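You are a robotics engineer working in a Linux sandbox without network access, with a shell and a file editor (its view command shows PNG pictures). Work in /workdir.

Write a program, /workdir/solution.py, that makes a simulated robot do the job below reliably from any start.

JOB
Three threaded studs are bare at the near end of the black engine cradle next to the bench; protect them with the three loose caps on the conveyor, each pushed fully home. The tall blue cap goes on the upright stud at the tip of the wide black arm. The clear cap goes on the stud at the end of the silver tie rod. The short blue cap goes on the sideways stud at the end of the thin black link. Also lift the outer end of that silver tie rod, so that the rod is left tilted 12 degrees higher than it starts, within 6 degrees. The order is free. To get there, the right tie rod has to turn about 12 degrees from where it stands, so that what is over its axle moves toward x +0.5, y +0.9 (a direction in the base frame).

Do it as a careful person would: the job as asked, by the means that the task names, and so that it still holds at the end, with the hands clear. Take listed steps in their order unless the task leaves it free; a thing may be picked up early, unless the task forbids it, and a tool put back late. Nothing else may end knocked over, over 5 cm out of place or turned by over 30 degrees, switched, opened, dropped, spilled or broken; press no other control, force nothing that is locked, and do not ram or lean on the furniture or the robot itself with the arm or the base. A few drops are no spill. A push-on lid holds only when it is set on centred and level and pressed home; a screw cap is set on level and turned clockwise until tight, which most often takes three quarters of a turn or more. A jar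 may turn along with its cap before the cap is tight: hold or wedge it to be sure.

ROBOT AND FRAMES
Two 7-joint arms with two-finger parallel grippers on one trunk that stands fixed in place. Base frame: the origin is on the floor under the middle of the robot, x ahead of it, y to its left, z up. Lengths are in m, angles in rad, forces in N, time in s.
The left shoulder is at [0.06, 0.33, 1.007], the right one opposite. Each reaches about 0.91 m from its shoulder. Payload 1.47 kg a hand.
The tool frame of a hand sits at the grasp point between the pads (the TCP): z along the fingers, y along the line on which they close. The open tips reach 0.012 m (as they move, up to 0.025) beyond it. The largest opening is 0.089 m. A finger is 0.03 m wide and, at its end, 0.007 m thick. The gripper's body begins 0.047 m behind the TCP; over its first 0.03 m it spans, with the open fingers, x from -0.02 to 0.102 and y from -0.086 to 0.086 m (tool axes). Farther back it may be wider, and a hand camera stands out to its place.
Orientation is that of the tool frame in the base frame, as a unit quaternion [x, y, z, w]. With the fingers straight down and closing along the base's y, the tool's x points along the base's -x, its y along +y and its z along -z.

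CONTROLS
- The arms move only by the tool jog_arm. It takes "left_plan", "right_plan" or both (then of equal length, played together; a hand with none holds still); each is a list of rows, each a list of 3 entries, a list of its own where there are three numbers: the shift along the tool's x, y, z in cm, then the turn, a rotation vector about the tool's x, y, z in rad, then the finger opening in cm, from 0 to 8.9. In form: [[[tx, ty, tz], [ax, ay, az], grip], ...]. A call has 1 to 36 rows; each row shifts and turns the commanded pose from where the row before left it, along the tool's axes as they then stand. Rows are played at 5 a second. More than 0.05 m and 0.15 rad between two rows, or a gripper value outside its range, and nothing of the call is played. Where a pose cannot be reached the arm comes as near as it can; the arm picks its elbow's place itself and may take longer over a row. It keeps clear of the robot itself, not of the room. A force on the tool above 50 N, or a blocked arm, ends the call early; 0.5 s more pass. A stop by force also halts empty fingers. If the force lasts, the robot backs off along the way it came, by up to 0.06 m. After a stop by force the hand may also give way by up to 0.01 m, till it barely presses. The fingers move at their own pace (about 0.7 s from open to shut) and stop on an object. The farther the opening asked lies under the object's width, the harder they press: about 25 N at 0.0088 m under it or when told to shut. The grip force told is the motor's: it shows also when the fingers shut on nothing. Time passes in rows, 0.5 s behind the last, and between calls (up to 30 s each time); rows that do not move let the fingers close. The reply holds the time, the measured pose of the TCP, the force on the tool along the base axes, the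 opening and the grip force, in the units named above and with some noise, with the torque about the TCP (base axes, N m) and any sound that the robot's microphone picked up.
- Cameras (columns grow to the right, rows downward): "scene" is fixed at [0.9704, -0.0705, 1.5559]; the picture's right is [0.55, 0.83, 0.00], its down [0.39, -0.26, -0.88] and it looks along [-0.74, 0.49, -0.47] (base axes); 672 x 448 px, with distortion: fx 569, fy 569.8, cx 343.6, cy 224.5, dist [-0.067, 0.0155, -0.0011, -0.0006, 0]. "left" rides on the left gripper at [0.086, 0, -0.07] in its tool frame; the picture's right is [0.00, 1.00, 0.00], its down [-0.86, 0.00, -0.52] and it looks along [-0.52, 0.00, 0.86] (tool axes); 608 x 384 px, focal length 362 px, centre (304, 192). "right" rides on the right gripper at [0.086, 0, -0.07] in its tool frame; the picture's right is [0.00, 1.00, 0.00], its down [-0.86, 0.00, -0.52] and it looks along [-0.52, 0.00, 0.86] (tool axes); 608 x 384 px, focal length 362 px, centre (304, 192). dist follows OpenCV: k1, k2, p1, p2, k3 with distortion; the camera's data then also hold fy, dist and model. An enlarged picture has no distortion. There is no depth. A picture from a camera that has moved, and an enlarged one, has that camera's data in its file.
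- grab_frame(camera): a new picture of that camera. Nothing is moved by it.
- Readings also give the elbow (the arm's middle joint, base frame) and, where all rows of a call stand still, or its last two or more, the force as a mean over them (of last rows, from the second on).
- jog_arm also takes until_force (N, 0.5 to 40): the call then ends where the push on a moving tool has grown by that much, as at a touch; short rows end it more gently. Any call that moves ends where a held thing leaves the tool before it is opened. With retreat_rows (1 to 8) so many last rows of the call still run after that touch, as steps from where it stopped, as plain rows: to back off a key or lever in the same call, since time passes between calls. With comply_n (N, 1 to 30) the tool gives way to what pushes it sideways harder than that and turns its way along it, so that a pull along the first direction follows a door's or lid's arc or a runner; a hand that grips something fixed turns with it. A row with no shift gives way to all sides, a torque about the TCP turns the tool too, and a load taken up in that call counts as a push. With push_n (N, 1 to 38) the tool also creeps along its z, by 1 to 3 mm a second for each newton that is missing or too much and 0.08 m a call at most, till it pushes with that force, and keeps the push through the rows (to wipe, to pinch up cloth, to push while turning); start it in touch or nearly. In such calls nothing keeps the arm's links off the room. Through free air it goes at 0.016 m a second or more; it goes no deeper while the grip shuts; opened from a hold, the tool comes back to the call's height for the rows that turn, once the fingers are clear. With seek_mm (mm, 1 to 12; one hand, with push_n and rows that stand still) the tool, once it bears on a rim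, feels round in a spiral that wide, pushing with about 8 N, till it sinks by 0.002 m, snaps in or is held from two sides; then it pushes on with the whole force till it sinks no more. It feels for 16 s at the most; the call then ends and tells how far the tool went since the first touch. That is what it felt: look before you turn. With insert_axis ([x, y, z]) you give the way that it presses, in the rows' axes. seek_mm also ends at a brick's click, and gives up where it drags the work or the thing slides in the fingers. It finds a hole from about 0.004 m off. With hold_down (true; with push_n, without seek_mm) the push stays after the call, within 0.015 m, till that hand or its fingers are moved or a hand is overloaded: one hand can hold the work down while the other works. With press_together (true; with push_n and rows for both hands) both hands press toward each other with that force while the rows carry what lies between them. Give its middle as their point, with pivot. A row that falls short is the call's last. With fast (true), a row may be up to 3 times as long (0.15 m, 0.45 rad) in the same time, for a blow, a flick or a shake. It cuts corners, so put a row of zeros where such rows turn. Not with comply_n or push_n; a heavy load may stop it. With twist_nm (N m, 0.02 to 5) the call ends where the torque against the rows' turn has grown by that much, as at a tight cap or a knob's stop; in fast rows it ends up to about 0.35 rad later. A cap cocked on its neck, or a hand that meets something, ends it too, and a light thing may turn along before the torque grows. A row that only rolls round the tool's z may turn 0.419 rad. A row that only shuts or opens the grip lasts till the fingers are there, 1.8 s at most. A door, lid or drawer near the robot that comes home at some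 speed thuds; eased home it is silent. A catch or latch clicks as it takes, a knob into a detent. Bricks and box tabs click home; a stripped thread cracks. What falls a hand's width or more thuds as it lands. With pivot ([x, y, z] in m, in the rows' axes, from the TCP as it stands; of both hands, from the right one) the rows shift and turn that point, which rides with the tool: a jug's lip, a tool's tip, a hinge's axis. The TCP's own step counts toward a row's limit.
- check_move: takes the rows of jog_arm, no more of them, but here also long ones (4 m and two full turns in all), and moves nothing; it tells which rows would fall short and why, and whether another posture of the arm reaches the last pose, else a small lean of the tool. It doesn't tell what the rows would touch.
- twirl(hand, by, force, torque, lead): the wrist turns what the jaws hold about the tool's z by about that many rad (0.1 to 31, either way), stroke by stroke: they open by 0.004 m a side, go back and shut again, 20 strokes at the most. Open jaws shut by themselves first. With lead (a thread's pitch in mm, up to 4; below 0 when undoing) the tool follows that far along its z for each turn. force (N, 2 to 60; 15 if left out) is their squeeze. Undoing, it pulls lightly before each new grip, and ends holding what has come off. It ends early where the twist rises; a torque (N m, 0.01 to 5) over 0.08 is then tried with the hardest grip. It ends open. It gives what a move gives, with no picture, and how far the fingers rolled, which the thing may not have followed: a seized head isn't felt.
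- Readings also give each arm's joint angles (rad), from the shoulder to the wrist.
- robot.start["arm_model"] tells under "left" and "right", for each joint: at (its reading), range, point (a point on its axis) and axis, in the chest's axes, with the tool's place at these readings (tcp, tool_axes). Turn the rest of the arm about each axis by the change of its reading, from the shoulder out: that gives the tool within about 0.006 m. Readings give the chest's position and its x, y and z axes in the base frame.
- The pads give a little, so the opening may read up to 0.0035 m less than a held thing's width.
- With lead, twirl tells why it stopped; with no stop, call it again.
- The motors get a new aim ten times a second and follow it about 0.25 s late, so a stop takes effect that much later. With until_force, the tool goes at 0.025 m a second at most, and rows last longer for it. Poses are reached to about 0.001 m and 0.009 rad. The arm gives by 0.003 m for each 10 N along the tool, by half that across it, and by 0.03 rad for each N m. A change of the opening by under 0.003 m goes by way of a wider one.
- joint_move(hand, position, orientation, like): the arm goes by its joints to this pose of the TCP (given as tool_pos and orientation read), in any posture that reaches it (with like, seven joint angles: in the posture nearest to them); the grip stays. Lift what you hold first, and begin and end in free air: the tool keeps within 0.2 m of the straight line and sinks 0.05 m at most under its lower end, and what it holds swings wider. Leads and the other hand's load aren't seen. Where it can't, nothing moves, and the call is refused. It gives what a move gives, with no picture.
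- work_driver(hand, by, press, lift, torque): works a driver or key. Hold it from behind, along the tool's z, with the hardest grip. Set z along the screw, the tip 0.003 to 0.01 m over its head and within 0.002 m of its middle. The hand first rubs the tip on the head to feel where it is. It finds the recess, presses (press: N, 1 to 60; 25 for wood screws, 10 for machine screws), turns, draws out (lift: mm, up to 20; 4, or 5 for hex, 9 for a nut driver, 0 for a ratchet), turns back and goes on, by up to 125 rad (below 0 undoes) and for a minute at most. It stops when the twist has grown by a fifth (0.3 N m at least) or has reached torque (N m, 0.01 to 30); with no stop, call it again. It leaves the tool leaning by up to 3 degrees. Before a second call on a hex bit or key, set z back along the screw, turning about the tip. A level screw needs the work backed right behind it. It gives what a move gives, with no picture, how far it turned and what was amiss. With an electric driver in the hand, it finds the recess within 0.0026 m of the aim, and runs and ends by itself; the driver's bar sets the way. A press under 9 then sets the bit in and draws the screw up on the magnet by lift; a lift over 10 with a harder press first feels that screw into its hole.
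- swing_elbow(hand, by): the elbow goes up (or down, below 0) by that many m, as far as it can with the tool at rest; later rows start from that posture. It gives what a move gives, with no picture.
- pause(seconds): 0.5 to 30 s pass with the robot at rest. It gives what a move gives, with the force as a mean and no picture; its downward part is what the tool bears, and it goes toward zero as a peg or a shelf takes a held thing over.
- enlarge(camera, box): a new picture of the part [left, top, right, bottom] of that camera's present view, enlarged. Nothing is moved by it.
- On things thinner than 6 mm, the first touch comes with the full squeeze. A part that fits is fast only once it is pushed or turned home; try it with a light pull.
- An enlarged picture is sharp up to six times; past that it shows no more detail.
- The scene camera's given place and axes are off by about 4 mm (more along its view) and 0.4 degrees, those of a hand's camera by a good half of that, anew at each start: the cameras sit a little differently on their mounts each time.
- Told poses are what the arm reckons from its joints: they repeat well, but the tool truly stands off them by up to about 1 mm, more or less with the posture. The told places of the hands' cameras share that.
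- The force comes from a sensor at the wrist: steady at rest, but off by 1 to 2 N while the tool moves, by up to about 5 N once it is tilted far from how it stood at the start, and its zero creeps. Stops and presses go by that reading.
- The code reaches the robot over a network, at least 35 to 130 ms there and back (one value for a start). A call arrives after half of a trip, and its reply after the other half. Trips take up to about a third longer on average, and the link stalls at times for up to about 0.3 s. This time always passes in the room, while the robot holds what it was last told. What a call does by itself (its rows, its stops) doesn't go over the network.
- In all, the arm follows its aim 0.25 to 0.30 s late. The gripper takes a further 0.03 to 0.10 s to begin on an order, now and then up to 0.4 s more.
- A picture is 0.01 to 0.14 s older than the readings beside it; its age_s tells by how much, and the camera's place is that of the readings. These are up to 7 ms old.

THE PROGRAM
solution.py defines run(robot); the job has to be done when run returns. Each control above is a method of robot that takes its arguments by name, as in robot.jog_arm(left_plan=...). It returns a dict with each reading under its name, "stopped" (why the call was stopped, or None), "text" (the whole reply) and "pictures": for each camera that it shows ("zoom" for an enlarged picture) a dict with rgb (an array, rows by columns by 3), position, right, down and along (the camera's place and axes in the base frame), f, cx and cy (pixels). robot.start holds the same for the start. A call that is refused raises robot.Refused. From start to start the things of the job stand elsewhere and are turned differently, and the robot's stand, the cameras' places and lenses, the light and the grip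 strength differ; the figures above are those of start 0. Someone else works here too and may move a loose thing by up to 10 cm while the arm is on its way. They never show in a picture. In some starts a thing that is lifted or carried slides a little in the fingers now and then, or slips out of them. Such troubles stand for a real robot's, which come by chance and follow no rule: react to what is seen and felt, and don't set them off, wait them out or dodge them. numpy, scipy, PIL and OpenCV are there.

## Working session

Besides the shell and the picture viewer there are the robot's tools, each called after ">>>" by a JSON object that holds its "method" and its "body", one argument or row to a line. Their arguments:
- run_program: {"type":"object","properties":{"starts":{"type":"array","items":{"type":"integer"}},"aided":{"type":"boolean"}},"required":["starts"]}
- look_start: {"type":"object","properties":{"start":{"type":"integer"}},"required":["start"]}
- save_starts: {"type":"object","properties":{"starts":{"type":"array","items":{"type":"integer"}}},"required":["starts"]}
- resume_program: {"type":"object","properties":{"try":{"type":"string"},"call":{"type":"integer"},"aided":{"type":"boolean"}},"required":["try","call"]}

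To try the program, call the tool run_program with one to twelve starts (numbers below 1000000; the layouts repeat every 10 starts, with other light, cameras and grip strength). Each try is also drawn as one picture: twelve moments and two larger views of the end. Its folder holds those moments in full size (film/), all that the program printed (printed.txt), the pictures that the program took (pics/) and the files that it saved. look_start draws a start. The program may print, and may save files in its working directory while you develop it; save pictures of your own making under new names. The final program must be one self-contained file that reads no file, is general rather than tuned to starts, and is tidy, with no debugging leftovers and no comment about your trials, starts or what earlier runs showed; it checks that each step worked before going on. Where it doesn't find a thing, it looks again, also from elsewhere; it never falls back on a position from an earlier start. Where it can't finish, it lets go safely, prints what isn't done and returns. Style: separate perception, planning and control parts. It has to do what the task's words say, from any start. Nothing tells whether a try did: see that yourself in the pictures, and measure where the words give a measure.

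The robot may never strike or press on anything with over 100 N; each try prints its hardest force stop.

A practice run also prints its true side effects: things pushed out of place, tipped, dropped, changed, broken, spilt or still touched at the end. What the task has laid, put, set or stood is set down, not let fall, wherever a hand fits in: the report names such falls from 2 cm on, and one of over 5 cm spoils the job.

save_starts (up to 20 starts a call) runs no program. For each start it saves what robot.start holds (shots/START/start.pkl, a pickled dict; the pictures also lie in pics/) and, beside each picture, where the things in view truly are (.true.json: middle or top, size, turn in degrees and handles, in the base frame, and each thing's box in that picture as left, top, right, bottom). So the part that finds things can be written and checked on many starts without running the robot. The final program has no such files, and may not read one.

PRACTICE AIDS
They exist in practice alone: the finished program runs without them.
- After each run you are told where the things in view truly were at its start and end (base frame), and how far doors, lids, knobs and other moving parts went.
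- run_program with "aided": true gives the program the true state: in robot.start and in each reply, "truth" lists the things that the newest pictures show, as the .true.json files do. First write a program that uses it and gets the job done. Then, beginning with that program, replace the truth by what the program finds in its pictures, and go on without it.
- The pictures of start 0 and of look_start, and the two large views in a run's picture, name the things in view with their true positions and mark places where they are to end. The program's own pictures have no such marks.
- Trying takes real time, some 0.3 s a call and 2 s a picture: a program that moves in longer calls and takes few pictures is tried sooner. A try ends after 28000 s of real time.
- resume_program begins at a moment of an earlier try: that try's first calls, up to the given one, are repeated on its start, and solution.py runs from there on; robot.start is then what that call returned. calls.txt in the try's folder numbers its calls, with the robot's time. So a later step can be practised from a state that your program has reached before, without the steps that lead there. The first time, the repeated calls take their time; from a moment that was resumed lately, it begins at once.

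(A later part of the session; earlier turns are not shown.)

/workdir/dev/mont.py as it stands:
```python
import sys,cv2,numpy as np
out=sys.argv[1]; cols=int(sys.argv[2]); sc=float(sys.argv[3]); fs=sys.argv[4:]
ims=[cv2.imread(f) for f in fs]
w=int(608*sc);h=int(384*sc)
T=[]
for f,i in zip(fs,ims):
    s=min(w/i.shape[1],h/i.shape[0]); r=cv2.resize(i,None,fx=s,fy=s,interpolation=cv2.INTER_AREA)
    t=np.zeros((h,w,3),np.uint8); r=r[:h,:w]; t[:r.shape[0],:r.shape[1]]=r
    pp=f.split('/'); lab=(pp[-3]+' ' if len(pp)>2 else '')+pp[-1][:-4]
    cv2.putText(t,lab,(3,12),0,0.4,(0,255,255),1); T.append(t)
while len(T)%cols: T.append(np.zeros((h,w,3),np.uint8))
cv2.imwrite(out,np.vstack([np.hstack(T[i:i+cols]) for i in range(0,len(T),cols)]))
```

```bash
cd /workdir/dev; cat p4.py p5.py
```

```text
# ======================================================================================
# Planning
# ======================================================================================

STAND_OFF = 12 * MM     # between a cap's mouth and its stud's tip, where the two are lined up


class Setback(Exception):
    """A step could not be done, or did not come out as planned."""


class Kinematics:
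    """The left arm's joints, from the robot's own model of them."""

    def __init__(self, start):
        model = start["arm_model"]["left"]
        chest = Pose(np.array(start["chest position"]), np.array(start["chest axes"]).T)
        self.readings, self.limits = np.array(model["at"]), np.array(model["range"])
        self.points, self.axes = chest.apply(np.array(model["point"])), unit(model["axis"]) @ chest.R.T
        self.tool = chest @ Pose(np.array(model["tcp"]), rotation(rotvec(np.array(model["tool_axes"]).T)))
        self.shoulder = self.points[1]

    def forward(self, joints):
        """The tool's pose, and a point and the direction of each joint's axis."""
        chain, points, axes = Pose(), [], []
        for point, axis, angle in zip(self.points, self.axes, joints - self.readings):
            points.append(chain.apply(point))
            axes.append(chain.R @ axis)
            chain = chain @ Pose.turn(point, axis * angle)
        return chain @ self.tool, np.array(points), np.array(axes)

    def solve(self, pose, joints):
        """Joint angles that reach the pose, found from the given ones; None if there are none."""
        for _ in range(40):
            tool, points, axes = self.forward(joints)
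            error = np.r_[pose.p - tool.p, 0.3 * rotvec(pose.R @ tool.R.T)]
            if np.linalg.norm(error) < 0.2 * MM:
                return joints
            jacobian = np.vstack([np.cross(axes, tool.p - points).T, 0.3 * axes.T])
            step = jacobian.T @ np.linalg.solve(jacobian @ jacobian.T + 1e-4 * np.eye(6), error)
            step *= min(1.0, 0.4 / np.abs(step).max())
            joints = np.clip(joints + step, self.limits[:, 0] + 0.1, self.limits[:, 1] - 0.1)
        return None

    def posture(self, pose):
        """Joint angles that reach the pose with the elbow up and the wrist untwisted, or None."""
        offset = pose.p - self.shoulder
        seed = np.array([-np.arctan2(offset[1], offset[0]), -0.3, 0.0, 1.8, 0.0, 1.7, 0.0])
        seeds = [seed + roll * np.eye(7)[6] for roll in (-2.4, -1.2, 0.0, 1.2, 2.4)]
        seeds.sort(key=lambda s: np.linalg.norm(rotvec(pose.R @ self.forward(s)[0].R.T)))
        for seed in seeds[:2]:
            joints = self.solve(pose, seed)
            if joints is not None and abs(joints[6]) < 2.8 and abs(joints[4]) < 1.8 and joints[3] > 0.55:
                return joints
        return None

    def reaches(self, *poses):
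        return all(self.posture(pose) is not None for pose in poses)


def backed(pose, distance):
    """The pose drawn back along the fingers."""
    return pose.shifted(-distance * pose.R[:, 2])


def plan_view(kinematics, target, azimuth, elevation, distance):
    """A pose from which the camera looks at the target, with the fingers above its line of sight."""
    along = -direction(azimuth, elevation)
    for roll in np.radians([0, 30, -30, 60, -60, 90, -90]):
        down = rotation(along * roll) @ unit(across(UP, along))
        camera = Pose(target - along * distance, np.column_stack([np.cross(down, along), down, along]))
        pose = camera @ CAMERA_IN_TOOL.inverse()
        if kinematics.reaches(pose):
            return pose
    return None


def plan_raised(kinematics, pose, height):
    """The pose lifted to a height, and drawn toward the shoulder as far as reach demands."""
    raised = pose.shifted(UP * max(0.0, height - pose.p[2]))
    inward = unit(across(kinematics.shoulder - pose.p, UP))
    for distance in np.arange(0, 0.2, 0.02):
        if kinematics.reaches(raised.shifted(inward * distance)):
            return raised.shifted(inward * distance)
    raise Setback("the arm does not reach the height for travel")


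def usual_hold(cap):
    """How the cap is meant to lie in the tool's frame."""
    axis = np.array([np.sin(cap.lean), 0.0, -np.cos(cap.lean)])
    return Solid(cap.shape, cap.depth * UP - axis * cap.shape.length, axis)


def tool_pose(held, placed, camera_side):
    """The pose at which a cap, held so, lies as placed, with the camera toward a side of it."""
    return (Pose(placed.origin, frame(placed.axis, camera_side))
            @ Pose(held.origin, frame(held.axis, [1.0, 0.0, 0.0])).inverse())


def clearance(pose, opening, points):
    """How near the hand comes to any of the points."""
    return min(block.moved(pose).distance(points).min() for block in hand_blocks(opening))


def plan_pick(kinematics, cradle, held, placed, neighbours):
    """A pose that takes or leaves a standing cap, with room for the hand on its way down."""
    obstacles = np.vstack([cradle.pose.apply(grid(*PALLET, 0.015)), *(solid.surface() for solid in neighbours)])
    upright = abs(held.axis[2]) > 0.9
    best_side = cradle.heading + (0.0 if upright else np.pi / 2)
    for swing in np.radians([0, 20, -20, 45, -45, 70, -70, 90, -90, 135, -135, 180]):
        pose = tool_pose(held, placed, direction(best_side + swing))
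        descent = [pose.shifted(UP * height) for height in (0.0, 0.025, 0.05, 0.15)]
        if min(clearance(p, PICK_OPENING, obstacles) for p in descent) > 5 * MM and kinematics.reaches(*descent[::3]):
            return pose
    raise Setback("there is no room for the hand at the cap")


def plan_fitting(kinematics, cradle, cap, held):
    """The poses at which the held cap stands just off its stud, and at which it is home."""
    seated, stud = cradle.seated(cap), cradle.studs[cap.stud]
    for swing in np.radians([0, 20, -20, 40, -40]):
        home = tool_pose(held, seated, rotation(stud.axis * swing) @ cradle.pose.R @ cap.camera_side)
        ready = home.shifted(stud.axis * (stud.shape.length + STAND_OFF))
        if kinematics.reaches(ready, home):
            return ready, home
    raise Setback("the arm does not reach the stud")


def plan_rod_grip(cradle, capped):
    """The pose that holds the rod near its outer end. With the cap on, the hand leans away from that."""
    outward = -unit(across(cradle.rod.axis, UP))
    axes = frame(-UP + outward * (0.18 if capped else -0.27), outward)
    return backed(Pose(cradle.rod.at(42 * MM), axes), 12 * MM)


# ======================================================================================
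# Control
# ======================================================================================

ROWS_PER_CALL = 36
TOUCH = 2.5             # N: the growth of force that ends a careful move
RIGHT_HAND_PARK = np.array([0.28, -0.15, 1.35])


def read_pose(reply, side):
    return Pose(np.array(reply[side + "_tool_pos"]), Rotation.from_quat(reply[side + "_orientation"]).as_matrix())


def jog_rows(start, poses, opening, step):
    """The rows that lead from start through the poses on straight lines."""
    rows = []
    for pose in poses:
        shift, turn = pose.p - start.p, rotvec(start.R.T @ pose.R)
        count = max(1, int(np.ceil(max(np.linalg.norm(shift) / step, np.linalg.norm(turn) / 0.14))))
        for k in range(count):
            axes = start.R @ rotation(turn * k / count)
            rows.append([(100 * shift @ axes / count).tolist(), (turn / count).tolist(), 100 * opening])
        start = pose
    return rows


def park_right_hand(robot):
    pose = read_pose(robot.start, "right")
    robot.jog_arm(right_plan=jog_rows(pose, [Pose(RIGHT_HAND_PARK, pose.R)], 0.088, 0.04))


class Hand:
    """The left hand: its moves, its camera's pictures and its latest readings."""

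    def __init__(self, robot, kinematics):
        self.robot, self.kinematics = robot, kinematics
        self.grip = WIDE_OPEN
        self.snapped = False    # whether a cap has been heard to snap on, and not to pop off since
        self.note(robot.start)
        self.aim = self.pose    # the commanded pose, from which rows count

    def note(self, reply):
        if "left_tool_pos" in reply:
            self.pose = read_pose(reply, "left")
            self.force = np.array(reply["left_ft_force"])
            self.opening = reply["left_gripper_width"]
        heard = str(reply.get("heard", ""))
        if "snap" in heard or "pop" in heard:
            self.snapped = heard.rfind("snap") > heard.rfind("pop")
        return reply

    def call(self, control, **arguments):
        try:
            return self.note(getattr(self.robot, control)(**arguments))
        except self.robot.Refused as refusal:
            raise Setback(f"{control} was refused: {refusal}") from refusal

    def play(self, rows, **limits):
        """Play rows; tells whether they were stopped."""
        return any(self.call("jog_arm", left_plan=rows[k:k + ROWS_PER_CALL], **limits)["stopped"]
                   for k in range(0, len(rows), ROWS_PER_CALL))

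    def move(self, *poses, step=0.04, slack=8 * MM):
        """Go through the poses on straight lines, and check that the tool arrives."""
        stopped = self.play(jog_rows(self.aim, poses, self.grip, step))
        self.arrive(poses[-1], stopped, slack)

    def swing(self, pose):
        """Go to a pose by the joints, into a posture that suits it."""
        joints = self.kinematics.posture(pose)
        if joints is None:
            raise Setback("a pose is out of reach")
        reply = self.call("joint_move", hand="left", position=pose.p.tolist(), like=joints.tolist(),
                          orientation=Rotation.from_matrix(pose.R).as_quat().tolist())
        self.arrive(pose, reply["stopped"], 8 * MM)

    def arrive(self, pose, stopped, slack):
        if stopped or np.linalg.norm(self.pose.p - pose.p) > slack:
            self.aim = self.pose
            raise Setback("the hand did not get to where it was sent")
        self.aim = pose

    def settle(self, pose, step=0.02):
        """Go to a pose in free air, and take out what the arm misses it by."""
        self.move(pose, step=step)
        for _ in range(2):
            if np.linalg.norm(self.pose.p - pose.p) > MM:
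                self.aim = self.pose
                self.move(pose)

    def feel(self, pose, step=5 * MM, force=TOUCH):
        """Go straight toward a pose, slowly; tells whether a touch ended the move."""
        way = pose.p - self.aim.p
        touched = self.play(jog_rows(self.aim, [pose], self.grip, step), until_force=force)
        self.aim = pose.shifted(unit(way) * ((self.pose.p - pose.p) @ unit(way))) if touched else pose
        return touched

    def resting_force(self):
        self.call("pause", seconds=0.5)
        return self.force

        if opening != self.grip:
            self.grip = opening
            self.play(jog_rows(self.aim, [self.aim], opening, 1.0))

    def look(self, target=None, zoom=1.0):
        """A view from where the hand is: whole, or enlarged round a target."""
        picture = self.call("grab_frame", camera="left")["pictures"]["left"] if target is None else None
        if picture is None:
            lens = self.robot.start["pictures"]["left"]
            size = np.array(lens["rgb"].shape[1::-1])
            local = (self.pose @ CAMERA_IN_TOOL).inverse().apply(target)
            pixel = np.array([lens["cx"], lens["cy"]]) + lens["f"] * local[:2] / local[2]
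            corner = np.clip(pixel - size / zoom / 2, 0, size - size / zoom)
            box = [int(round(edge)) for edge in (*corner, *(corner + size / zoom))]
            picture = self.call("enlarge", camera="left", box=box)["pictures"]["zoom"]
        return View(picture, [block.moved(self.pose) for block in finger_blocks(self.opening)])

    @property
    def holding(self):
        return self.grip == 0 and self.opening > 12 * MM


def reach_carefully(hand, pose):
    """Go the last way to a pose; a real touch on the way is a setback."""
    free = hand.resting_force()
    for _ in range(4):
        if not hand.feel(pose, step=0.01, force=TOUCH + 1):
            return
        if np.linalg.norm(hand.resting_force() - free) > 1.5:
            break
    raise Setback("the hand met something on its way")


def push_home(hand, home, axis, yielding):
    """Slide the held cap down its stud and press till it snaps on; tells whether it did.

    Where the cap catches, the sideways force shows which way the stud wants it to go.
    A yielding stud sinks under a press, so the press on it is kept short.
    """
    hand.snapped = False
    free = hand.resting_force()

    def load():
        force = hand.resting_force() - free
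        return force @ axis, across(force, axis), (hand.pose.p - home.p) @ axis

    for _ in range(10):
        touched = hand.feel(home.shifted(-axis * MM))
        push, sideways, way_left = load()
        if hand.snapped or not hand.holding:
            return hand.snapped
        if not touched or way_left < 3 * MM:
            break
        if np.linalg.norm(sideways) > 0.4:
            correction = unit(sideways) * (1.5 if way_left > 15 * MM else 0.7) * MM
            home = home.shifted(correction)
            hand.move(hand.aim.shifted(axis * 3 * MM), hand.aim.shifted(axis * 3 * MM + correction))
        elif push > 1.5:
            return False
    else:
        return False

    for _ in range(5 if yielding else 8):
        ease = 0.0 if yielding else sideways * 0.12 * MM
        hand.move(hand.aim.shifted(ease - axis * (2.0 if yielding else 1.2) * MM), slack=0.02)
        push, sideways, _ = load()
        if hand.snapped or push > 15 or not hand.holding:
            break
    return hand.snapped


def turn_rod(hand, cradle, angle):
    """Turn the gripped rod about its hinge, making up for what the arm gives; returns the turn made."""
    grip, start = hand.aim, hand.pose.p
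    asked = made = 0.0
    for _ in range(5):
        further = np.clip(asked + angle - made, angle - np.radians(6), angle + np.radians(6))
        hand.move(*(cradle.rod_turn(a) @ grip for a in np.linspace(asked, further, 4)[1:]), step=4 * MM, slack=0.03)
        asked, made = further, cradle.hinge_angle(start, hand.pose.p)
        if abs(angle - made) < np.radians(0.4) or np.linalg.norm(hand.force) > 30:
            break
    return made
```

```bash
cd /workdir/dev; cat p6.py dbg.py brief.sh
```

```text
# ======================================================================================
# The job
# ======================================================================================

TRIES = 3
ROD_STEP = SimpleNamespace(name="lifting the tie rod")
ROD_LIFT = np.radians(12)
ROD_MARGIN = np.radians(4)          # the rod is left within this of the asked lift
ROD_SINKING = np.radians(2)         # pressing its cap on lowers the rod by about this much
HOME_GAP = 3 * MM                   # a cap that is seen farther than this from its seat isn't home

# Where the search begins: the middle of the left arm's reach beside it, then the room around.
CRADLE_AREAS = [np.array([0.42 + x, 0.61 + y, 0.99]) for x, y in [(0, 0), (0, -0.15), (0.1, 0), (-0.1, 0.1)]]
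# The conveyor runs out from under the cradle's pallet: corners of the room over it, in the cradle's frame.
CONVEYOR = (np.array([-0.37, -0.50, -0.29]), np.array([-0.12, -0.06, -0.21]))

# Views as azimuth and elevation (degrees, in the cradle's axes where it is known) and distance.
CRADLE_VIEWS = [(-110, 55, 0.48), (50, 75, 0.42)]
CONVEYOR_VIEWS = [[(0, 45, 0.33), (-50, 55, 0.36), (40, 70, 0.36)],
                  [(-20, 60, 0.45), (-80, 65, 0.42), (20, 50, 0.4)]]
STUD_VIEWS = {"arm": [(-120, 35, 0.24), (150, 38, 0.24)],
              "rod": [(-10, 52, 0.28), (100, 62, 0.28), (160, 45, 0.28)],
              "link": [(-15, 55, 0.27), (-150, 55, 0.25), (-90, 60, 0.25)]}


class Job:
    def __init__(self, robot):
        self.kinematics = Kinematics(robot.start)
        self.hand = Hand(robot, self.kinematics)
        self.camera = Camera()
        self.cradle = None
        self.loose = {}         # cap: where it was last seen standing
        self.fitted = set()     # the caps that have been let go on their studs
        self.handled = set()    # the caps that may be anywhere, because the hand has gone for them
        self.taken_from = {}    # cap: where it stood when it was picked
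        self.carried = None     # the cap in the hand
        self.held = None        # how that lies in the tool's frame
        self.undone = [TALL, ROD_STEP, CLEAR, SHORT]

    # ---- Getting about and looking ----

    def travel(self, pose):
        """Go to a pose: up, across and down, at a height that clears what lies between."""
        cradle = self.cradle.pose if self.cradle else None
        if cradle is None:
            height = max(area[2] for area in CRADLE_AREAS) + FREE_HEIGHT + 0.05
        elif max(cradle.inverse().apply(p)[1] for p in (self.hand.aim.p, pose.p)) > PALLET[0][1] - 0.02:
            height = cradle.p[2] + FREE_HEIGHT
        else:
            height = cradle.p[2] - 0.02
        above = plan_raised(self.kinematics, pose, height)
        if self.hand.aim.p[2] < height - 0.005:
            self.hand.move(plan_raised(self.kinematics, self.hand.aim, height))
        self.hand.swing(above)
        if np.linalg.norm(above.p - pose.p) > 1e-6:
            self.hand.move(pose)

    def views(self, target, stations, zoom=1.0):
        """Views of a target from those of the stations that the arm reaches."""
        self.hand.set_grip(WIDE_OPEN)
        heading = self.cradle.heading if self.cradle else 0.0
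        views = []
        for azimuth, elevation, distance in stations:
            pose = plan_view(self.kinematics, target, heading + np.radians(azimuth), np.radians(elevation), distance)
            if pose:
                self.travel(pose)
                views.append(self.hand.look(target if zoom > 1 else None, zoom))
        return views

    def stud_views(self, name, zoom, count=3):
        return self.views(self.cradle.studs[name].at(0.025), STUD_VIEWS[name][:count], zoom)

    def find_cradle(self):
        for area in CRADLE_AREAS + CRADLE_AREAS[:1]:
            self.cradle = None
            views = self.views(area, CRADLE_VIEWS)
            self.cradle = locate_cradle(self.camera, views, area) if len(views) > 1 else None
            if self.cradle:
                self.cradle = measure_cradle(self.camera, self.cradle, {n: self.stud_views(n, 2.3) for n in STUDS})
            if self.cradle:
                return
        raise Setback("the cradle was not found")

    def find_caps(self, wanted):
        """Look over the conveyor for the caps that aren't on their studs, till the wanted one is seen."""
        corners = self.cradle.pose.apply(grid(*CONVEYOR, 0.04))
        middle = self.cradle.pose.apply(np.mean(CONVEYOR, 0) + [0.0, 0.05, 0.035])
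        for stations in CONVEYOR_VIEWS:
            views = self.views(middle, stations)
            found = {cap: locate_standing_cap(self.camera, cap, views, corners.min(0), corners.max(0))
                     for cap in CAPS if cap not in self.fitted}
            self.loose = {cap: solid for cap, solid in found.items() if solid}
            if wanted in self.loose:
                return
        raise Setback("it was not found")

    def look_at_rod(self):
        for count in (2, 3):
            if measure_rod(self.camera, self.cradle, self.stud_views("rod", 1.8, count),
                           CLEAR if CLEAR in self.fitted else None):
                return
        raise Setback("the tie rod was not seen")

    def look_at_stud(self, cap):
        """The cap, if it is seen on its stud."""
        for count in (2, 3):
            views = self.stud_views(cap.stud, 1.8, count)
            if cap.stud == "rod" and not measure_rod(self.camera, self.cradle, views, cap):
                measure_rod(self.camera, self.cradle, views)
            solid = locate_cap_on_stud(self.camera, cap, self.cradle, views)
            if solid or cap not in self.fitted:
                return solid
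        self.fitted.discard(cap)
        return None

    def look_at_held(self, cap):
        """Update how the cap lies in the fingers."""
        for zoom in (1.25, 1.05):
            if not self.hand.holding:
                raise Setback("it has slipped out of the fingers")
            view = self.hand.look(self.held.moved(self.hand.pose).centre, zoom)
            held = measure_held_cap(self.camera, cap, self.held, self.hand.pose, view)
            if held:
                self.held = held
                return True
        return False

    # ---- The caps ----

    def neighbours(self, cap):
        return [solid for other, solid in self.loose.items() if other is not cap]

    def pick(self, cap):
        """Take a standing cap by its flange, after a last look at it from close above."""
        hand, hold = self.hand, usual_hold(cap)
        for _ in range(TRIES):
            if cap not in self.loose:
                self.find_caps(cap)
            pose = plan_pick(self.kinematics, self.cradle, hold, self.loose[cap], self.neighbours(cap))
            hand.set_grip(PICK_OPENING)
            self.travel(pose.shifted(UP * 0.06))
            solid = self.loose.pop(cap)
            solid = confirm_cap(self.camera, cap, solid, hand.look(solid.centre, 1.6))
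            if solid:
                break
        else:
            raise Setback("it is not where it was seen")
        pose = plan_pick(self.kinematics, self.cradle, hold, solid, self.neighbours(cap))
        hand.settle(pose.shifted(UP * 0.04))
        self.grasp(cap, solid, pose)
        self.taken_from[cap] = solid
        hand.move(pose.shifted(UP * 0.06), step=0.02)

    def grasp(self, cap, solid, pose):
        hand = self.hand
        reach_carefully(hand, pose)
        hand.set_grip(0.0)
        if abs(hand.opening - 2 * cap.shape.corners[-1, 1]) > 5 * MM:
            raise Setback("the fingers did not close on its flange")
        self.carried, self.held = cap, solid.moved(hand.pose.inverse())

    def put_back(self, cap):
        """Stand the held cap where it was taken from."""
        pose = plan_pick(self.kinematics, self.cradle, self.held, self.taken_from[cap], self.neighbours(cap))
        self.travel(pose.shifted(UP * 0.05))
        self.look_at_held(cap)
        pose = plan_pick(self.kinematics, self.cradle, self.held, self.taken_from[cap], self.neighbours(cap))
        self.hand.settle(pose.shifted(UP * 0.02))
        self.hand.feel(pose.shifted(-UP * 3 * MM), step=3 * MM)
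        self.let_go(UP)

    def let_go(self, way=None):
        """Open the fingers and draw them off, along themselves unless a way is given."""
        self.hand.set_grip(PICK_OPENING)
        self.carried = None
        aim = self.hand.aim
        self.hand.move(backed(aim, 0.05) if way is None else aim.shifted(way * 0.06), step=0.02, slack=0.02)

    def line_up(self, cap):
        """Bring the held cap's mouth just off its stud; gives the pose at which it is home."""
        hand, axis = self.hand, self.cradle.studs[cap.stud].axis
        for _ in range(TRIES):
            before = self.held
            seen = self.look_at_held(cap)
            ready, home = plan_fitting(self.kinematics, self.cradle, cap, self.held)
            if angle_between(self.held.axis, usual_hold(cap).axis) > np.radians(25):
                raise Setback("it has turned too far in the fingers")
            if np.linalg.norm(hand.pose.p - ready.p) > 0.05:
                self.travel(ready)
                continue
            hand.settle(ready)
            if seen and np.linalg.norm(self.held.origin - before.origin) < 2 * MM:
                break
        return home

    def regrip(self, cap, solid):
        """Take hold of a cap that sits on its stud; gives the pose at which it is home."""
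        hand, stud = self.hand, self.cradle.studs[cap.stud]
        _, home = plan_fitting(self.kinematics, self.cradle, cap, usual_hold(cap))
        pose = tool_pose(usual_hold(cap), solid, home.R[:, 0])
        hand.set_grip(PICK_OPENING)
        self.travel(backed(pose, 0.05))
        self.grasp(cap, solid, pose)
        return home

    def cap_stud(self, cap):
        """Push a cap home on its stud and let go of it."""
        hand = self.hand
        on_stud = self.look_at_stud(cap) if cap in self.handled else None
        self.handled.add(cap)
        home = self.regrip(cap, on_stud) if on_stud else self.pick(cap)
        self.fitted.discard(cap)
        for _ in range(TRIES):
            home = home or self.line_up(cap)
            stud = self.cradle.studs[cap.stud]
            if push_home(hand, home, stud.axis, yielding=cap.stud == "rod"):
                self.fitted.add(cap)
                self.let_go()
                return
            if not hand.holding:
                raise Setback("it has slipped out of the fingers")
            hand.move(home.shifted(stud.axis * (stud.shape.length + STAND_OFF)), step=0.01, slack=0.02)
            home = None
        raise Setback("it did not snap on")

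    # ---- The tie rod ----

    def lift_rod(self):
        """Turn the rod about its hinge till it stands as high as is asked."""
        hand, cradle = self.hand, self.cradle
        capped = CLEAR in self.fitted
        for _ in range(TRIES):
            self.look_at_rod()
            angle = ROD_LIFT + (0.0 if capped else ROD_SINKING) - cradle.rod_lift
            if abs(angle) < np.radians(1.5):
                return
            grip = plan_rod_grip(cradle, capped)
            hand.set_grip(PICK_OPENING)
            self.travel(backed(grip, 0.09))
            hand.settle(backed(grip, 0.04))
            reach_carefully(hand, grip)
            hand.set_grip(0.0)
            if abs(hand.opening - 2 * cradle.rod.shape.width) > 4 * MM:
                raise Setback("the fingers did not close on it")
            cradle.move_rod(cradle.rod_turn(turn_rod(hand, cradle, angle)))
            self.let_go()
        raise Setback("it does not stay where it is put")

    # ---- The whole ----

    def recover(self):
        """Empty the hand after a setback: a cap goes back to its place, anything else is let go."""
        cap = self.carried
        if cap and self.hand.holding and cap in self.taken_from:
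            self.put_back(cap)
        elif self.hand.grip < WIDE_OPEN:
            self.let_go()

    def attempt(self, step):
        for _ in range(TRIES):
            try:
                return self.lift_rod() if step is ROD_STEP else self.cap_stud(step)
            except Setback as setback:
                print(f"{step.name}: {setback}")
                self.recover()

    def inspect(self):
        """Look at all the work; gives the steps that aren't done."""
        undone = []
        for cap in CAPS:
            solid = self.look_at_stud(cap)
            gap = (solid.origin - self.cradle.studs[cap.stud].origin) @ solid.axis if solid else np.inf
            if gap > HOME_GAP or cap not in self.fitted:
                undone.append(cap)
        if abs(self.cradle.rod_lift - ROD_LIFT) > ROD_MARGIN:
            undone.append(ROD_STEP)
        return undone

    def work(self):
        self.find_cradle()
        for _ in range(TRIES):
            for step in self.undone:
                self.attempt(step)
            self.undone = self.inspect()
            if not self.undone:
                break

    def withdraw(self):
        """Leave the hand open, well clear of the work."""
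        self.recover()
        if self.cradle:
            rest = self.cradle.pose.apply(np.array([-0.2, -0.25, FREE_HEIGHT + 0.03]))
            self.travel(Pose(rest, frame(-UP, [1.0, 0.0, 0.0])))


def run(robot):
    park_right_hand(robot)
    job = Job(robot)
    for stage in (job.work, job.withdraw):
        try:
            stage()
        except Setback as setback:
            print(f"stopped: {setback}")
    if job.undone:
        print("not done:", ", ".join(step.name for step in job.undone))
    else:
        print(f"done: three caps are home, and the tie rod is {np.degrees(job.cradle.rod_lift):.1f} degrees higher")


# ---- dev logging ----
import time as _time, pickle as _pickle, functools as _ft
np.set_printoptions(precision=4, suppress=True, linewidth=200)
_LOG = open('log.txt', 'w'); _N = [0, 0.0]; _VIEWS = []
def _log(*a):
    print(*a, file=_LOG); _LOG.flush()
_call = Hand.call
def _call2(self, control, **kw):
    rep = _call(self, control, **kw); _N[0] += 1; _N[1] = rep.get('t', _N[1])
    if control in ('jog_arm', 'joint_move', 'pause'):
        tr = [t['name'][0]+str(t['centre']).replace(' ','')+str(t.get('tilt')) if 'cap' in t['name'] else t['now'] for t in rep.get('truth', []) if 'cap' in t['name'] or t['name'] == 'right tie rod']
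        _log(f"  {_N[0]+1} t{_N[1]} {control[:5]}{len(kw.get('left_plan', []))}{'u' if 'until_force' in kw else ''}", self.pose.p, 'F', self.force, 'w', self.opening,
             np.round(rep['left_joint angles'], 1) if control == 'joint_move' else '', rep.get('heard', ''), (rep['stopped'] or '')[:60], *tr)
    else:
        _log(f"  {_N[0]+1} t{_N[1]} {control}", rep.get('heard', ''))
    return rep
Hand.call = _call2
_look = Hand.look
def _look2(self, *a, **k):
    v = _look(self, *a, **k); v.n = _N[0] + 1; v.tool = self.pose; v.opening = self.opening; return v
Hand.look = _look2
_fit = Camera.fit; _FITS = []
def _fit2(self, bodies, *a, **k):
    r = _fit(self, bodies, *a, **k)
    for b in bodies: _FITS.append((b, self.mount))
    return r
Camera.fit = _fit2
def _show(x):
    if isinstance(x, Solid): return f"{x.origin} {x.axis.round(3)}"
    if isinstance(x, Cradle): return f"{x.pose.p} {np.degrees(x.heading):.2f} " + ' '.join(_show(s) for s in x.studs.values())
    return str(x)
_REC = []
def _wrap(name):
    f = globals()[name]
    def g(*a, **k):
        _FITS.clear(); t0 = _time.time(); r = f(*a, **k)
        cap = next((x.name for x in a if isinstance(x, Cap)), '')
        cr = next((x for x in a if isinstance(x, Cradle)), None)
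        _log('SEE', name, cap, _show(r), 'sup', [round(b.support, 2) for b, _ in _FITS], f"lift {np.degrees(cr.rod_lift):.1f}" if cr else '', f"{_time.time()-t0:.1f}s")
        if name == 'measure_cradle': _log('    mount', a[0].mount.p * 1000, np.degrees(rotvec(a[0].mount.R)))
        fits = _FITS if name == 'measure_cradle' else sorted(_FITS, key=lambda x: -x[0].support)[:1]
        for b, m in fits:
            for v in b.views:
                c = v.told @ m
                _REC.append((name, cap, v.n, v.project(c, b.outline(v, c.p)[0])[0].astype(np.float32), b.support, (v.tool.p, v.tool.R, v.opening, m.p, m.R)))
        _pickle.dump(_REC, open('fits.pkl', 'wb'))
        return r
    globals()[name] = g
for _n in [n for n in list(globals()) if n.startswith(('locate_', 'measure_', 'confirm_'))]: _wrap(_n)
def _wrapm(name):
    f = getattr(Job, name)
    def g(self, *a, **k):
        _log('JOB', name, *[getattr(x, 'name', '') for x in a])
        try: return f(self, *a, **k)
        except Setback as e:
            _log('SETBACK', name, e); raise
    setattr(Job, name, g)
for _n in vars(Job).copy():
    if not _n.startswith('_') and callable(getattr(Job, _n)) and _n not in ('travel', 'views', 'stud_views', 'neighbours', 'look_at_held'): _wrapm(_n)
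#!/bin/bash
for d in "$@"; do echo "== $d"; grep -E "^(SEE|SETBACK)|snap|pop|thud|stopped" $d/log.txt | sed -e 's/SEE //; s/ \+/ /g; s/stopped in row/STOP/; s/(left hand): the force on the tool changed.*//' | cut -c1-${W:-170}; done
```

```bash
cd /workdir; ls runs; grep -n "lift_rod\|SETBACK" runs/011_start3/log.txt | head -40; cat dev/x1.py
```

```text
002_start1
003_start1
004_start1
005_start1
006_start1
007_start1
008_start0
008_start2
008_start3
008_start4
008_start5
008_start6
008_start7
008_start8
009_start0
009_start11
009_start3
009_start6
009_start7
009_start9
010_start3
011_start3
011_start7
012_start3
84:JOB lift_rod
200:SETBACK cap_stud it did not snap on
316:SETBACK pick it is not where it was seen
317:SETBACK cap_stud it is not where it was seen
384:SETBACK pick it is not where it was seen
385:SETBACK cap_stud it is not where it was seen
452:SETBACK pick it is not where it was seen
453:SETBACK cap_stud it is not where it was seen
553:SETBACK pick it is not where it was seen
554:SETBACK cap_stud it is not where it was seen
621:SETBACK pick it is not where it was seen
622:SETBACK cap_stud it is not where it was seen
689:SETBACK pick it is not where it was seen
690:SETBACK cap_stud it is not where it was seen
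695:JOB lift_rod
717:SETBACK lift_rod the hand met something on its way
721:JOB lift_rod
747:SETBACK lift_rod the hand met something on its way
751:JOB lift_rod
775:SETBACK lift_rod the hand met something on its way
875:SETBACK pick it is not where it was seen
876:SETBACK cap_stud it is not where it was seen
943:SETBACK pick it is not where it was seen
944:SETBACK cap_stud it is not where it was seen
1011:SETBACK pick it is not where it was seen
1012:SETBACK cap_stud it is not where it was seen
1017:JOB lift_rod
1037:SETBACK lift_rod the hand met something on its way
1041:JOB lift_rod
1063:SETBACK lift_rod the hand met something on its way
1067:JOB lift_rod
1091:SETBACK lift_rod the hand met something on its way
np.set_printoptions(precision=4, suppress=True, linewidth=200)
def run(robot):
    hand=Hand(robot,None); hand.grip=0.0
    hinge=np.array([0.505,0.795,1.077]); hax=ROD_HINGE_AXIS
    state={}
    call=hand.call
    def c2(*a,**k):
        r=call(*a,**k)
        for t in r.get('truth',[]):
            if t['name']=='right tie rod': state['rod']=t['now']
            if t['name']=='tie rod cap': state['tilt']=t['tilt']
        return r
    hand.call=c2
    ready0=hand.pose; ax0=-ready0.R[:,2]
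    hand.look(); hand.resting_force(); rod0=state['rod']
    for start,over,rows,lat in TRIALS:
        hand.look(); hand.resting_force()
        T=Pose.turn(hinge,hax*np.radians(state['rod']-rod0)); ready=T@ready0; ax=T.R@ax0
        home=ready.shifted(-ax*66.5*MM); a0=state['rod']
        inward=unit(across(hinge-home.p,ax)); inward=unit(across(inward,hax))
        hand.settle(ready.shifted(-ax*5*MM)); free=hand.resting_force(); hand.snapped=False
        touched=hand.feel(home.shifted(ax*start*MM)); f1=hand.resting_force()-free; a1=state['rod']
        hand.move(home.shifted(-ax*over*MM+inward*lat*MM),step=(np.hypot(start+over,lat)/rows+0.01)*MM,slack=0.05)
        f2=hand.resting_force()-free; sn=hand.snapped
        print((start,over,rows,lat),'pre',touched,round(f1@ax,1),round(f1@inward,1),'SNAP' if sn else 'no','F',round(f2@ax,1),round(f2@inward,1),round(f2@hax,1),'rod',a0,a1,state['rod'],'tilt',state['tilt']+state['rod'],hand.opening)
        T=Pose.turn(hinge,hax*np.radians(state['rod']-rod0)); ready=T@ready0
        hand.move(ready.shifted(T.R@ax0*-55*MM),ready,step=0.01,slack=0.05)
```

```bash
cd /workdir; sed -n 695,720p runs/011_start3/log.txt | cut -c1-200; ls runs/011_start3/pics | sed -n 1,200p | tr '\n' ' ' | cut -c1-1500
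```

```text
JOB lift_rod
JOB look_at_rod
  529 t724.5 jog_a1 [0.3264 0.3717 0.9238] F [-0.7  0.5  0.9] w 0.0888    5.7 s[0.327,0.42,0.799]0 t[0.401,0.574,0.994]41 b[0.575,0.533,1.066]0
  530 t726.6 jog_a7 [0.3268 0.3724 1.197 ] F [-0.4  0.4  1. ] w 0.0888    5.7 t[0.401,0.574,0.994]41 b[0.575,0.533,1.066]0 s[0.327,0.42,0.799]0
  531 t729.9 joint0 [0.4817 0.5676 1.1958] F [ 0.2 -0.2 -0.1] w 0.0888 [-0.6  0.3  0.1  1.  -0.1  2.  -0.6]   5.7 b[0.575,0.533,1.066]0 t[0.401,0.574,0.994]41
  532 t731.0 jog_a2 [0.4811 0.5667 1.1478] F [0.  0.  0.2] w 0.0888    5.7 b[0.575,0.533,1.066]0 t[0.401,0.574,0.994]41 s[0.327,0.42,0.799]0
  533 t731.0 enlarge 
  534 t732.2 jog_a2 [0.482  0.5671 1.196 ] F [-0.1  0.2  0. ] w 0.0888    5.7 b[0.575,0.533,1.066]0 t[0.401,0.574,0.994]41
  535 t734.9 joint0 [0.3953 0.6291 1.1966] F [ 0.3 -0.2  0.3] w 0.0888 [-0.6 -0.  -0.1  1.4 -0.1  1.7  1. ]   5.7 t[0.401,0.574,0.994]41 b[0.575,0.533,1.066]0
  536 t735.9 jog_a1 [0.3954 0.6292 1.1586] F [-0.1  0.   0. ] w 0.0888    5.7 t[0.401,0.574,0.994]41 b[0.575,0.533,1.066]0 s[0.327,0.42,0.799]0
  537 t735.9 enlarge 
SEE measure_rod clear cap True sup [0.75] lift 6.1 0.3s
  538 t737.4 jog_a1 [0.3954 0.6291 1.1589] F [0.1 0.1 0.1] w 0.0499    5.7 t[0.401,0.574,0.994]41 b[0.575,0.533,1.066]0 s[0.327,0.42,0.799]0
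  539 t738.3 jog_a1 [0.395  0.6288 1.197 ] F [ 0.  -0.2  0.5] w 0.0499    5.7 t[0.401,0.574,0.994]41 b[0.575,0.533,1.066]0
  540 t743.3 joint0 [0.4327 0.6545 1.196 ] F [0.1 0.  0. ] w 0.0499 [-0.8  0.4  0.   0.8  0.1  2.1 -2.7]   5.7 t[0.401,0.574,0.994]41 b[0.575,0.533,1.066]0
  541 t744.6 jog_a3 [0.4322 0.6534 1.0785] F [ 0.6  0.2 -0.1] w 0.0499    5.7 t[0.401,0.574,0.994]41 b[0.575,0.533,1.066]0 s[0.327,0.42,0.799]0
  542 t745.8 jog_a3 [0.4289 0.6457 1.0298] F [0.1 0.  0.4] w 0.0499    5.7 t[0.401,0.574,0.994]41 b[0.575,0.533,1.066]0 s[0.327,0.42,0.799]0
  543 t746.9 pause0 [0.4288 0.6457 1.0294] F [-0.1 -0.2  0.3] w 0.0499    5.7 t[0.401,0.574,0.994]41 b[0.575,0.533,1.066]0 s[0.327,0.42,0.799]0
  544 t748.7 jog_a4u [0.4274 0.642  1.0112] F [0.4 0.  0. ] w 0.0499   stopped in row 3 (left hand): the force on the tool changed  5.7 t[0.401,0.574,0.994]41 b[0.575,0.533,1.066]0 s[0.327,0.42,0.799]
  545 t749.8 pause0 [0.4273 0.6421 1.0113] F [0.2 0.  0.2] w 0.0499    5.7 t[0.401,0.574,0.994]41 b[0.575,0.533,1.066]0 s[0.327,0.42,0.799]0
  546 t750.8 jog_a3u [0.4277 0.6418 1.01  ] F [-0.9 -1.7  0.5] w 0.0499   stopped in row 2 (left hand): the force on the tool changed  5.6 t[0.401,0.574,0.994]41 b[0.575,0.533,1.066]0 s[0.327,0.42,0.7
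  547 t751.9 pause0 [0.4278 0.642  1.0102] F [-0.6 -1.8  0.5] w 0.0499    5.6 t[0.401,0.574,0.994]41 b[0.575,0.533,1.066]0 s[0.327,0.42,0.799]0
SETBACK lift_rod the hand met something on its way
JOB recover
JOB let_go
  548 t753.2 jog_a3 [0.4311 0.6505 1.06  ] F [ 0.  -0.2  0.1] w 0.0499    5.6 t[0.401,0.574,0.994]41 b[0.575,0.533,1.066]0 s[0.327,0.42,0.799]0
000_left.json 000_left.png 000_right.json 000_right.png 000_scene.json 000_scene.png 004_left.json 004_left.png 006_left.json 006_left.png 010_zoom.json 010_zoom.png 015_zoom.json 015_zoom.png 020_zoom.json 020_zoom.png 025_zoom.json 025_zoom.png 029_zoom.json 029_zoom.png 035_zoom.json 035_zoom.png 040_zoom.json 040_zoom.png 045_zoom.json 045_zoom.png 050_left.json 050_left.png 053_left.json 053_left.png 056_left.json 056_left.png 061_zoom.json 061_zoom.png 068_zoom.json 068_zoom.png 073_zoom.json 073_zoom.png 086_zoom.json 086_zoom.png 091_zoom.json 091_zoom.png 112_zoom.json 112_zoom.png 116_zoom.json 116_zoom.png 121_zoom.json 121_zoom.png 128_zoom.json 128_zoom.png 132_zoom.json 132_zoom.png 150_zoom.json 150_zoom.png 171_zoom.json 171_zoom.png 174_zoom.json 174_zoom.png 195_zoom.json 195_zoom.png 205_zoom.json 205_zoom.png 209_zoom.json 209_zoom.png 214_left.json 214_left.png 217_left.json 217_left.png 219_left.json 219_left.png 224_zoom.json 224_zoom.png 230_zoom.json 230_zoom.png 234_zoom.json 234_zoom.png 254_zoom.json 254_zoom.png 259_left.json 259_left.png 262_left.json 262_left.png 265_left.json 265_left.png 269_zoom.json 269_zoom.png 274_left.json 274_left.png 277_left.json 277_left.png 280_left.json 280_left.png 284_zoom.json 284_zoom.png 290_zoom.json 290_zoom.png 295_zoom.json 295_zoom.png 299_left.json 299_left.png 302_left.json 302_left.png 304_left.json 304_left.png 308_zoom.json 308_zoom.png 314_left.json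 314_left.png 317_left.json 317_left.png 319_left.js
```

```bash
cd /workdir; sed -n 128,200p runs/011_start3/log.txt | cut -c1-150 | grep -v pause | head -70; python dev/mont.py /tmp/m.png 2 1 runs/011_start3/pics/{128,132,150,171}_zoom.png
```

```text
  100 t159.8 jog_a2 [0.3283 0.3204 0.8828] F [0.2 0.1 0. ] w 0.0496    13.5 t[0.327,0.32,0.811]0 s[0.327,0.42,0.799]0 b[0.575,0.533,1.066]0
JOB grasp clear cap  
  102 t163.1 jog_a5u [0.3277 0.3202 0.8425] F [ 0.6 -0.1  0.1] w 0.0496    13.5 t[0.327,0.32,0.811]0 s[0.327,0.42,0.799]0 b[0.575,0.533,1.066]0
  103 t164.3 jog_a1 [0.3277 0.3202 0.8426] F [ 0.  -0.2  0.3] w 0.0227    13.5 t[0.327,0.321,0.811]0 s[0.327,0.42,0.799]0 b[0.575,0.533,1.066]0
  104 t165.7 jog_a4 [0.328  0.3197 0.9026] F [ 0.  -0.2 -0.3] w 0.0227    13.5 t[0.328,0.32,0.871]0 s[0.327,0.42,0.799]0 b[0.575,0.533,1.066]0
JOB line_up clear cap
  105 t165.7 enlarge 
SEE measure_held_cap clear cap [ 0.0002 -0.0008  0.0677] [-0.002  0.005 -1.   ] sup [0.82, 0.82, 0.78, 0.71]  0.4s
  106 t168.4 jog_a8 [0.327  0.3201 1.1964] F [ 0.1  0.2 -0.6] w 0.0227    13.5 t[0.327,0.321,1.165]0 b[0.575,0.533,1.066]0 s[0.327,0.42,0.799]0
  107 t170.1 joint0 [0.3861 0.5128 1.1964] F [-0.4 -0.4  0.1] w 0.0227 [-0.4 -0.6  0.1  2.1 -0.4  1.4  0.9]   13.5 t[0.39,0.53,1.17]33 b[0.575,0.533,1
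  108 t171.3 jog_a3 [0.3865 0.5129 1.1088] F [-0.2 -0.2  0.4] w 0.0227    13.5 t[0.39,0.53,1.083]33 b[0.575,0.533,1.066]0 s[0.327,0.42,0.799]0
  109 t171.3 enlarge 
SEE measure_held_cap clear cap [ 0.0006 -0.0002  0.068 ] [-0.003  0.005 -1.   ] sup [0.86, 0.86, 0.85, 0.85]  0.5s
  110 t172.7 jog_a1 [0.3851 0.5125 1.1086] F [-0.7 -0.2 -0.3] w 0.0227    13.5 t[0.389,0.529,1.082]33 b[0.575,0.533,1.066]0 s[0.327,0.42,0.799]0
  112 t177.4 jog_a14u [0.3937 0.5482 1.0544] F [-1.  -0.3  0.3] w 0.0227   stopped in row 14 (left hand): the force on the tool changed 13.1 t[0.398,0
  114 t179.3 jog_a1 [0.3939 0.5486 1.053 ] F [-1.1  0.   1.1] w 0.0227    13.0 t[0.398,0.565,1.027]33 b[0.575,0.533,1.066]0 s[0.327,0.42,0.799]0
  116 t181.1 jog_a1 [0.3943 0.5492 1.0514] F [-1.5 -1.2  1.4] w 0.0227    12.6 t[0.398,0.566,1.025]33 b[0.575,0.533,1.066]0 s[0.327,0.42,0.799]0
  118 t183.0 jog_a1 [0.3946 0.55   1.0498] F [-1.3 -1.4  1.6] w 0.0227    12.2 t[0.399,0.567,1.024]33 b[0.575,0.533,1.066]0 s[0.327,0.42,0.799]0
  120 t184.8 jog_a1 [0.3946 0.5518 1.0475] F [-0.7 -1.5  0.4] w 0.0227    11.5 t[0.399,0.568,1.021]33 b[0.575,0.533,1.066]0 s[0.327,0.42,0.799]0
  122 t186.8 jog_a1 [0.395  0.5521 1.0461] F [-1.6 -3.2  1.2] w 0.0227    11.2 t[0.399,0.569,1.02]33 b[0.575,0.533,1.066]0 s[0.327,0.42,0.799]0
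  124 t190.1 jog_a8 [0.3856 0.512  1.1091] F [-0.7 -0.6 -0.1] w 0.0227    11.1 t[0.389,0.529,1.083]33 b[0.575,0.533,1.066]0 s[0.327,0.42,0.799]0
JOB line_up clear cap
  125 t190.1 enlarge 
SEE measure_held_cap clear cap [0.0004 0.0002 0.0677] [-0.005  0.005 -1.   ] sup [0.85, 0.85, 0.84, 0.85]  0.4s
  126 t191.3 jog_a1 [0.3855 0.5122 1.1088] F [-0.3 -0.4  0. ] w 0.0227    11.1 t[0.389,0.529,1.083]33 b[0.575,0.533,1.066]0 s[0.327,0.42,0.799]0
  128 t195.9 jog_a14u [0.3931 0.5457 1.0559] F [-1.3 -2.1 -1.8] w 0.0227   stopped in row 14 (left hand): the force on the tool changed 10.5 t[0.397,0
  130 t197.9 jog_a2 [0.3925 0.5434 1.0595] F [-0.5 -0.5  0.2] w 0.0227    10.4 t[0.396,0.56,1.033]33 b[0.575,0.533,1.066]0 s[0.327,0.42,0.799]0
  131 t199.2 jog_a2u [0.3933 0.5463 1.0536] F [-0.4 -1.3 -1.2] w 0.0227   stopped in row 2 (left hand): the force on the tool changed  10.2 t[0.397,0.
  133 t201.1 jog_a1 [0.3939 0.5466 1.0533] F [-1.8 -5.2 -0.2] w 0.0227    10.1 t[0.398,0.563,1.027]33 b[0.575,0.533,1.066]0 s[0.327,0.42,0.799]0
  135 t202.9 jog_a1 [0.3939 0.5469 1.0521] F [-2.5 -6.   1. ] w 0.0227    9.9 t[0.398,0.563,1.026]33 b[0.575,0.533,1.066]0 s[0.327,0.42,0.799]0
  137 t204.8 jog_a1 [0.3944 0.5472 1.0499] F [-3.5 -7.3 -0.1] w 0.0227    9.4 t[0.398,0.564,1.024]33 b[0.575,0.533,1.066]0 s[0.327,0.42,0.799]0
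  139 t206.6 jog_a1 [0.3946 0.5478 1.0485] F [-2.8 -8.4  0.3] w 0.0227    9.1 t[0.398,0.564,1.022]32 b[0.575,0.533,1.066]0 s[0.327,0.42,0.799]0
  141 t208.5 jog_a1 [0.3949 0.5494 1.0469] F [-2.6 -8.   0.3] w 0.0227    8.8 t[0.398,0.565,1.02]27 b[0.575,0.533,1.066]0 s[0.327,0.42,0.799]0
  143 t211.7 jog_a8 [0.385  0.5118 1.1091] F [-0.6 -0.3  0. ] w 0.0227    8.7 t[0.388,0.527,1.082]27 b[0.575,0.533,1.066]0 s[0.327,0.42,0.799]0
JOB line_up clear cap
  144 t211.7 enlarge 
SEE measure_held_cap clear cap [-0.0047  0.0002  0.0674] [ 0.1    0.001 -0.995] sup [0.66, 0.87, 0.87, 0.64]  0.4s
  145 t213.2 jog_a1 [0.3849 0.5106 1.1081] F [-0.5  0.1  0.6] w 0.0227    8.7 t[0.389,0.529,1.083]33 b[0.575,0.533,1.066]0 s[0.327,0.42,0.799]0
  146 t214.0 jog_a1 [0.3842 0.5113 1.1071] F [-0.8 -0.3  0.7] w 0.0227    8.7 t[0.389,0.529,1.082]33 b[0.575,0.533,1.066]0 s[0.327,0.42,0.799]0
  147 t214.0 enlarge 
SEE measure_held_cap clear cap [-0.0045  0.0003  0.0677] [ 0.098 -0.001 -0.995] sup [0.85, 0.85, 0.84, 0.85]  0.4s
  148 t215.3 jog_a1 [0.3843 0.5112 1.107 ] F [-0.7 -0.4  0.5] w 0.0227    8.7 t[0.389,0.529,1.082]33 b[0.575,0.533,1.066]0 s[0.327,0.42,0.799]0
  150 t220.1 jog_a14u [0.3924 0.5452 1.0532] F [-0.9 -1.   0. ] w 0.0227   stopped in row 14 (left hand): the force on the tool changed 8.5 t[0.397,0.
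  152 t221.9 jog_a1 [0.3925 0.5453 1.0532] F [-1.1 -3.2  0.7] w 0.0227    8.5 t[0.397,0.563,1.028]33 b[0.575,0.533,1.066]0 s[0.327,0.42,0.799]0
  154 t223.8 jog_a1 [0.3931 0.5459 1.051 ] F [-0.5 -4.8  0.6] w 0.0227    8.3 t[0.398,0.564,1.026]33 b[0.575,0.533,1.066]0 s[0.327,0.42,0.799]0
  156 t225.6 jog_a1 [0.3932 0.5463 1.0497] F [-1.7 -5.4  1.1] w 0.0227    8.2 t[0.398,0.564,1.024]32 b[0.575,0.533,1.066]0 s[0.327,0.42,0.799]0
  158 t227.4 jog_a1 [0.3935 0.5475 1.0483] F [-0.9 -6.2  1.2] w 0.0227    8.1 t[0.398,0.564,1.023]29 b[0.575,0.533,1.066]0 s[0.327,0.42,0.799]0
  160 t229.3 jog_a1 [0.3939 0.5484 1.0461] F [-1.1 -6.9  1.2] w 0.0227    7.8 t[0.398,0.565,1.02]27 b[0.575,0.533,1.066]0 s[0.327,0.42,0.799]0
  162 t232.5 jog_a8 [0.3842 0.5106 1.1076] F [-0.5 -0.2  0.6] w 0.0227    7.7 t[0.388,0.527,1.082]27 b[0.575,0.533,1.066]0 s[0.327,0.42,0.799]0
SETBACK cap_stud it did not snap on
```

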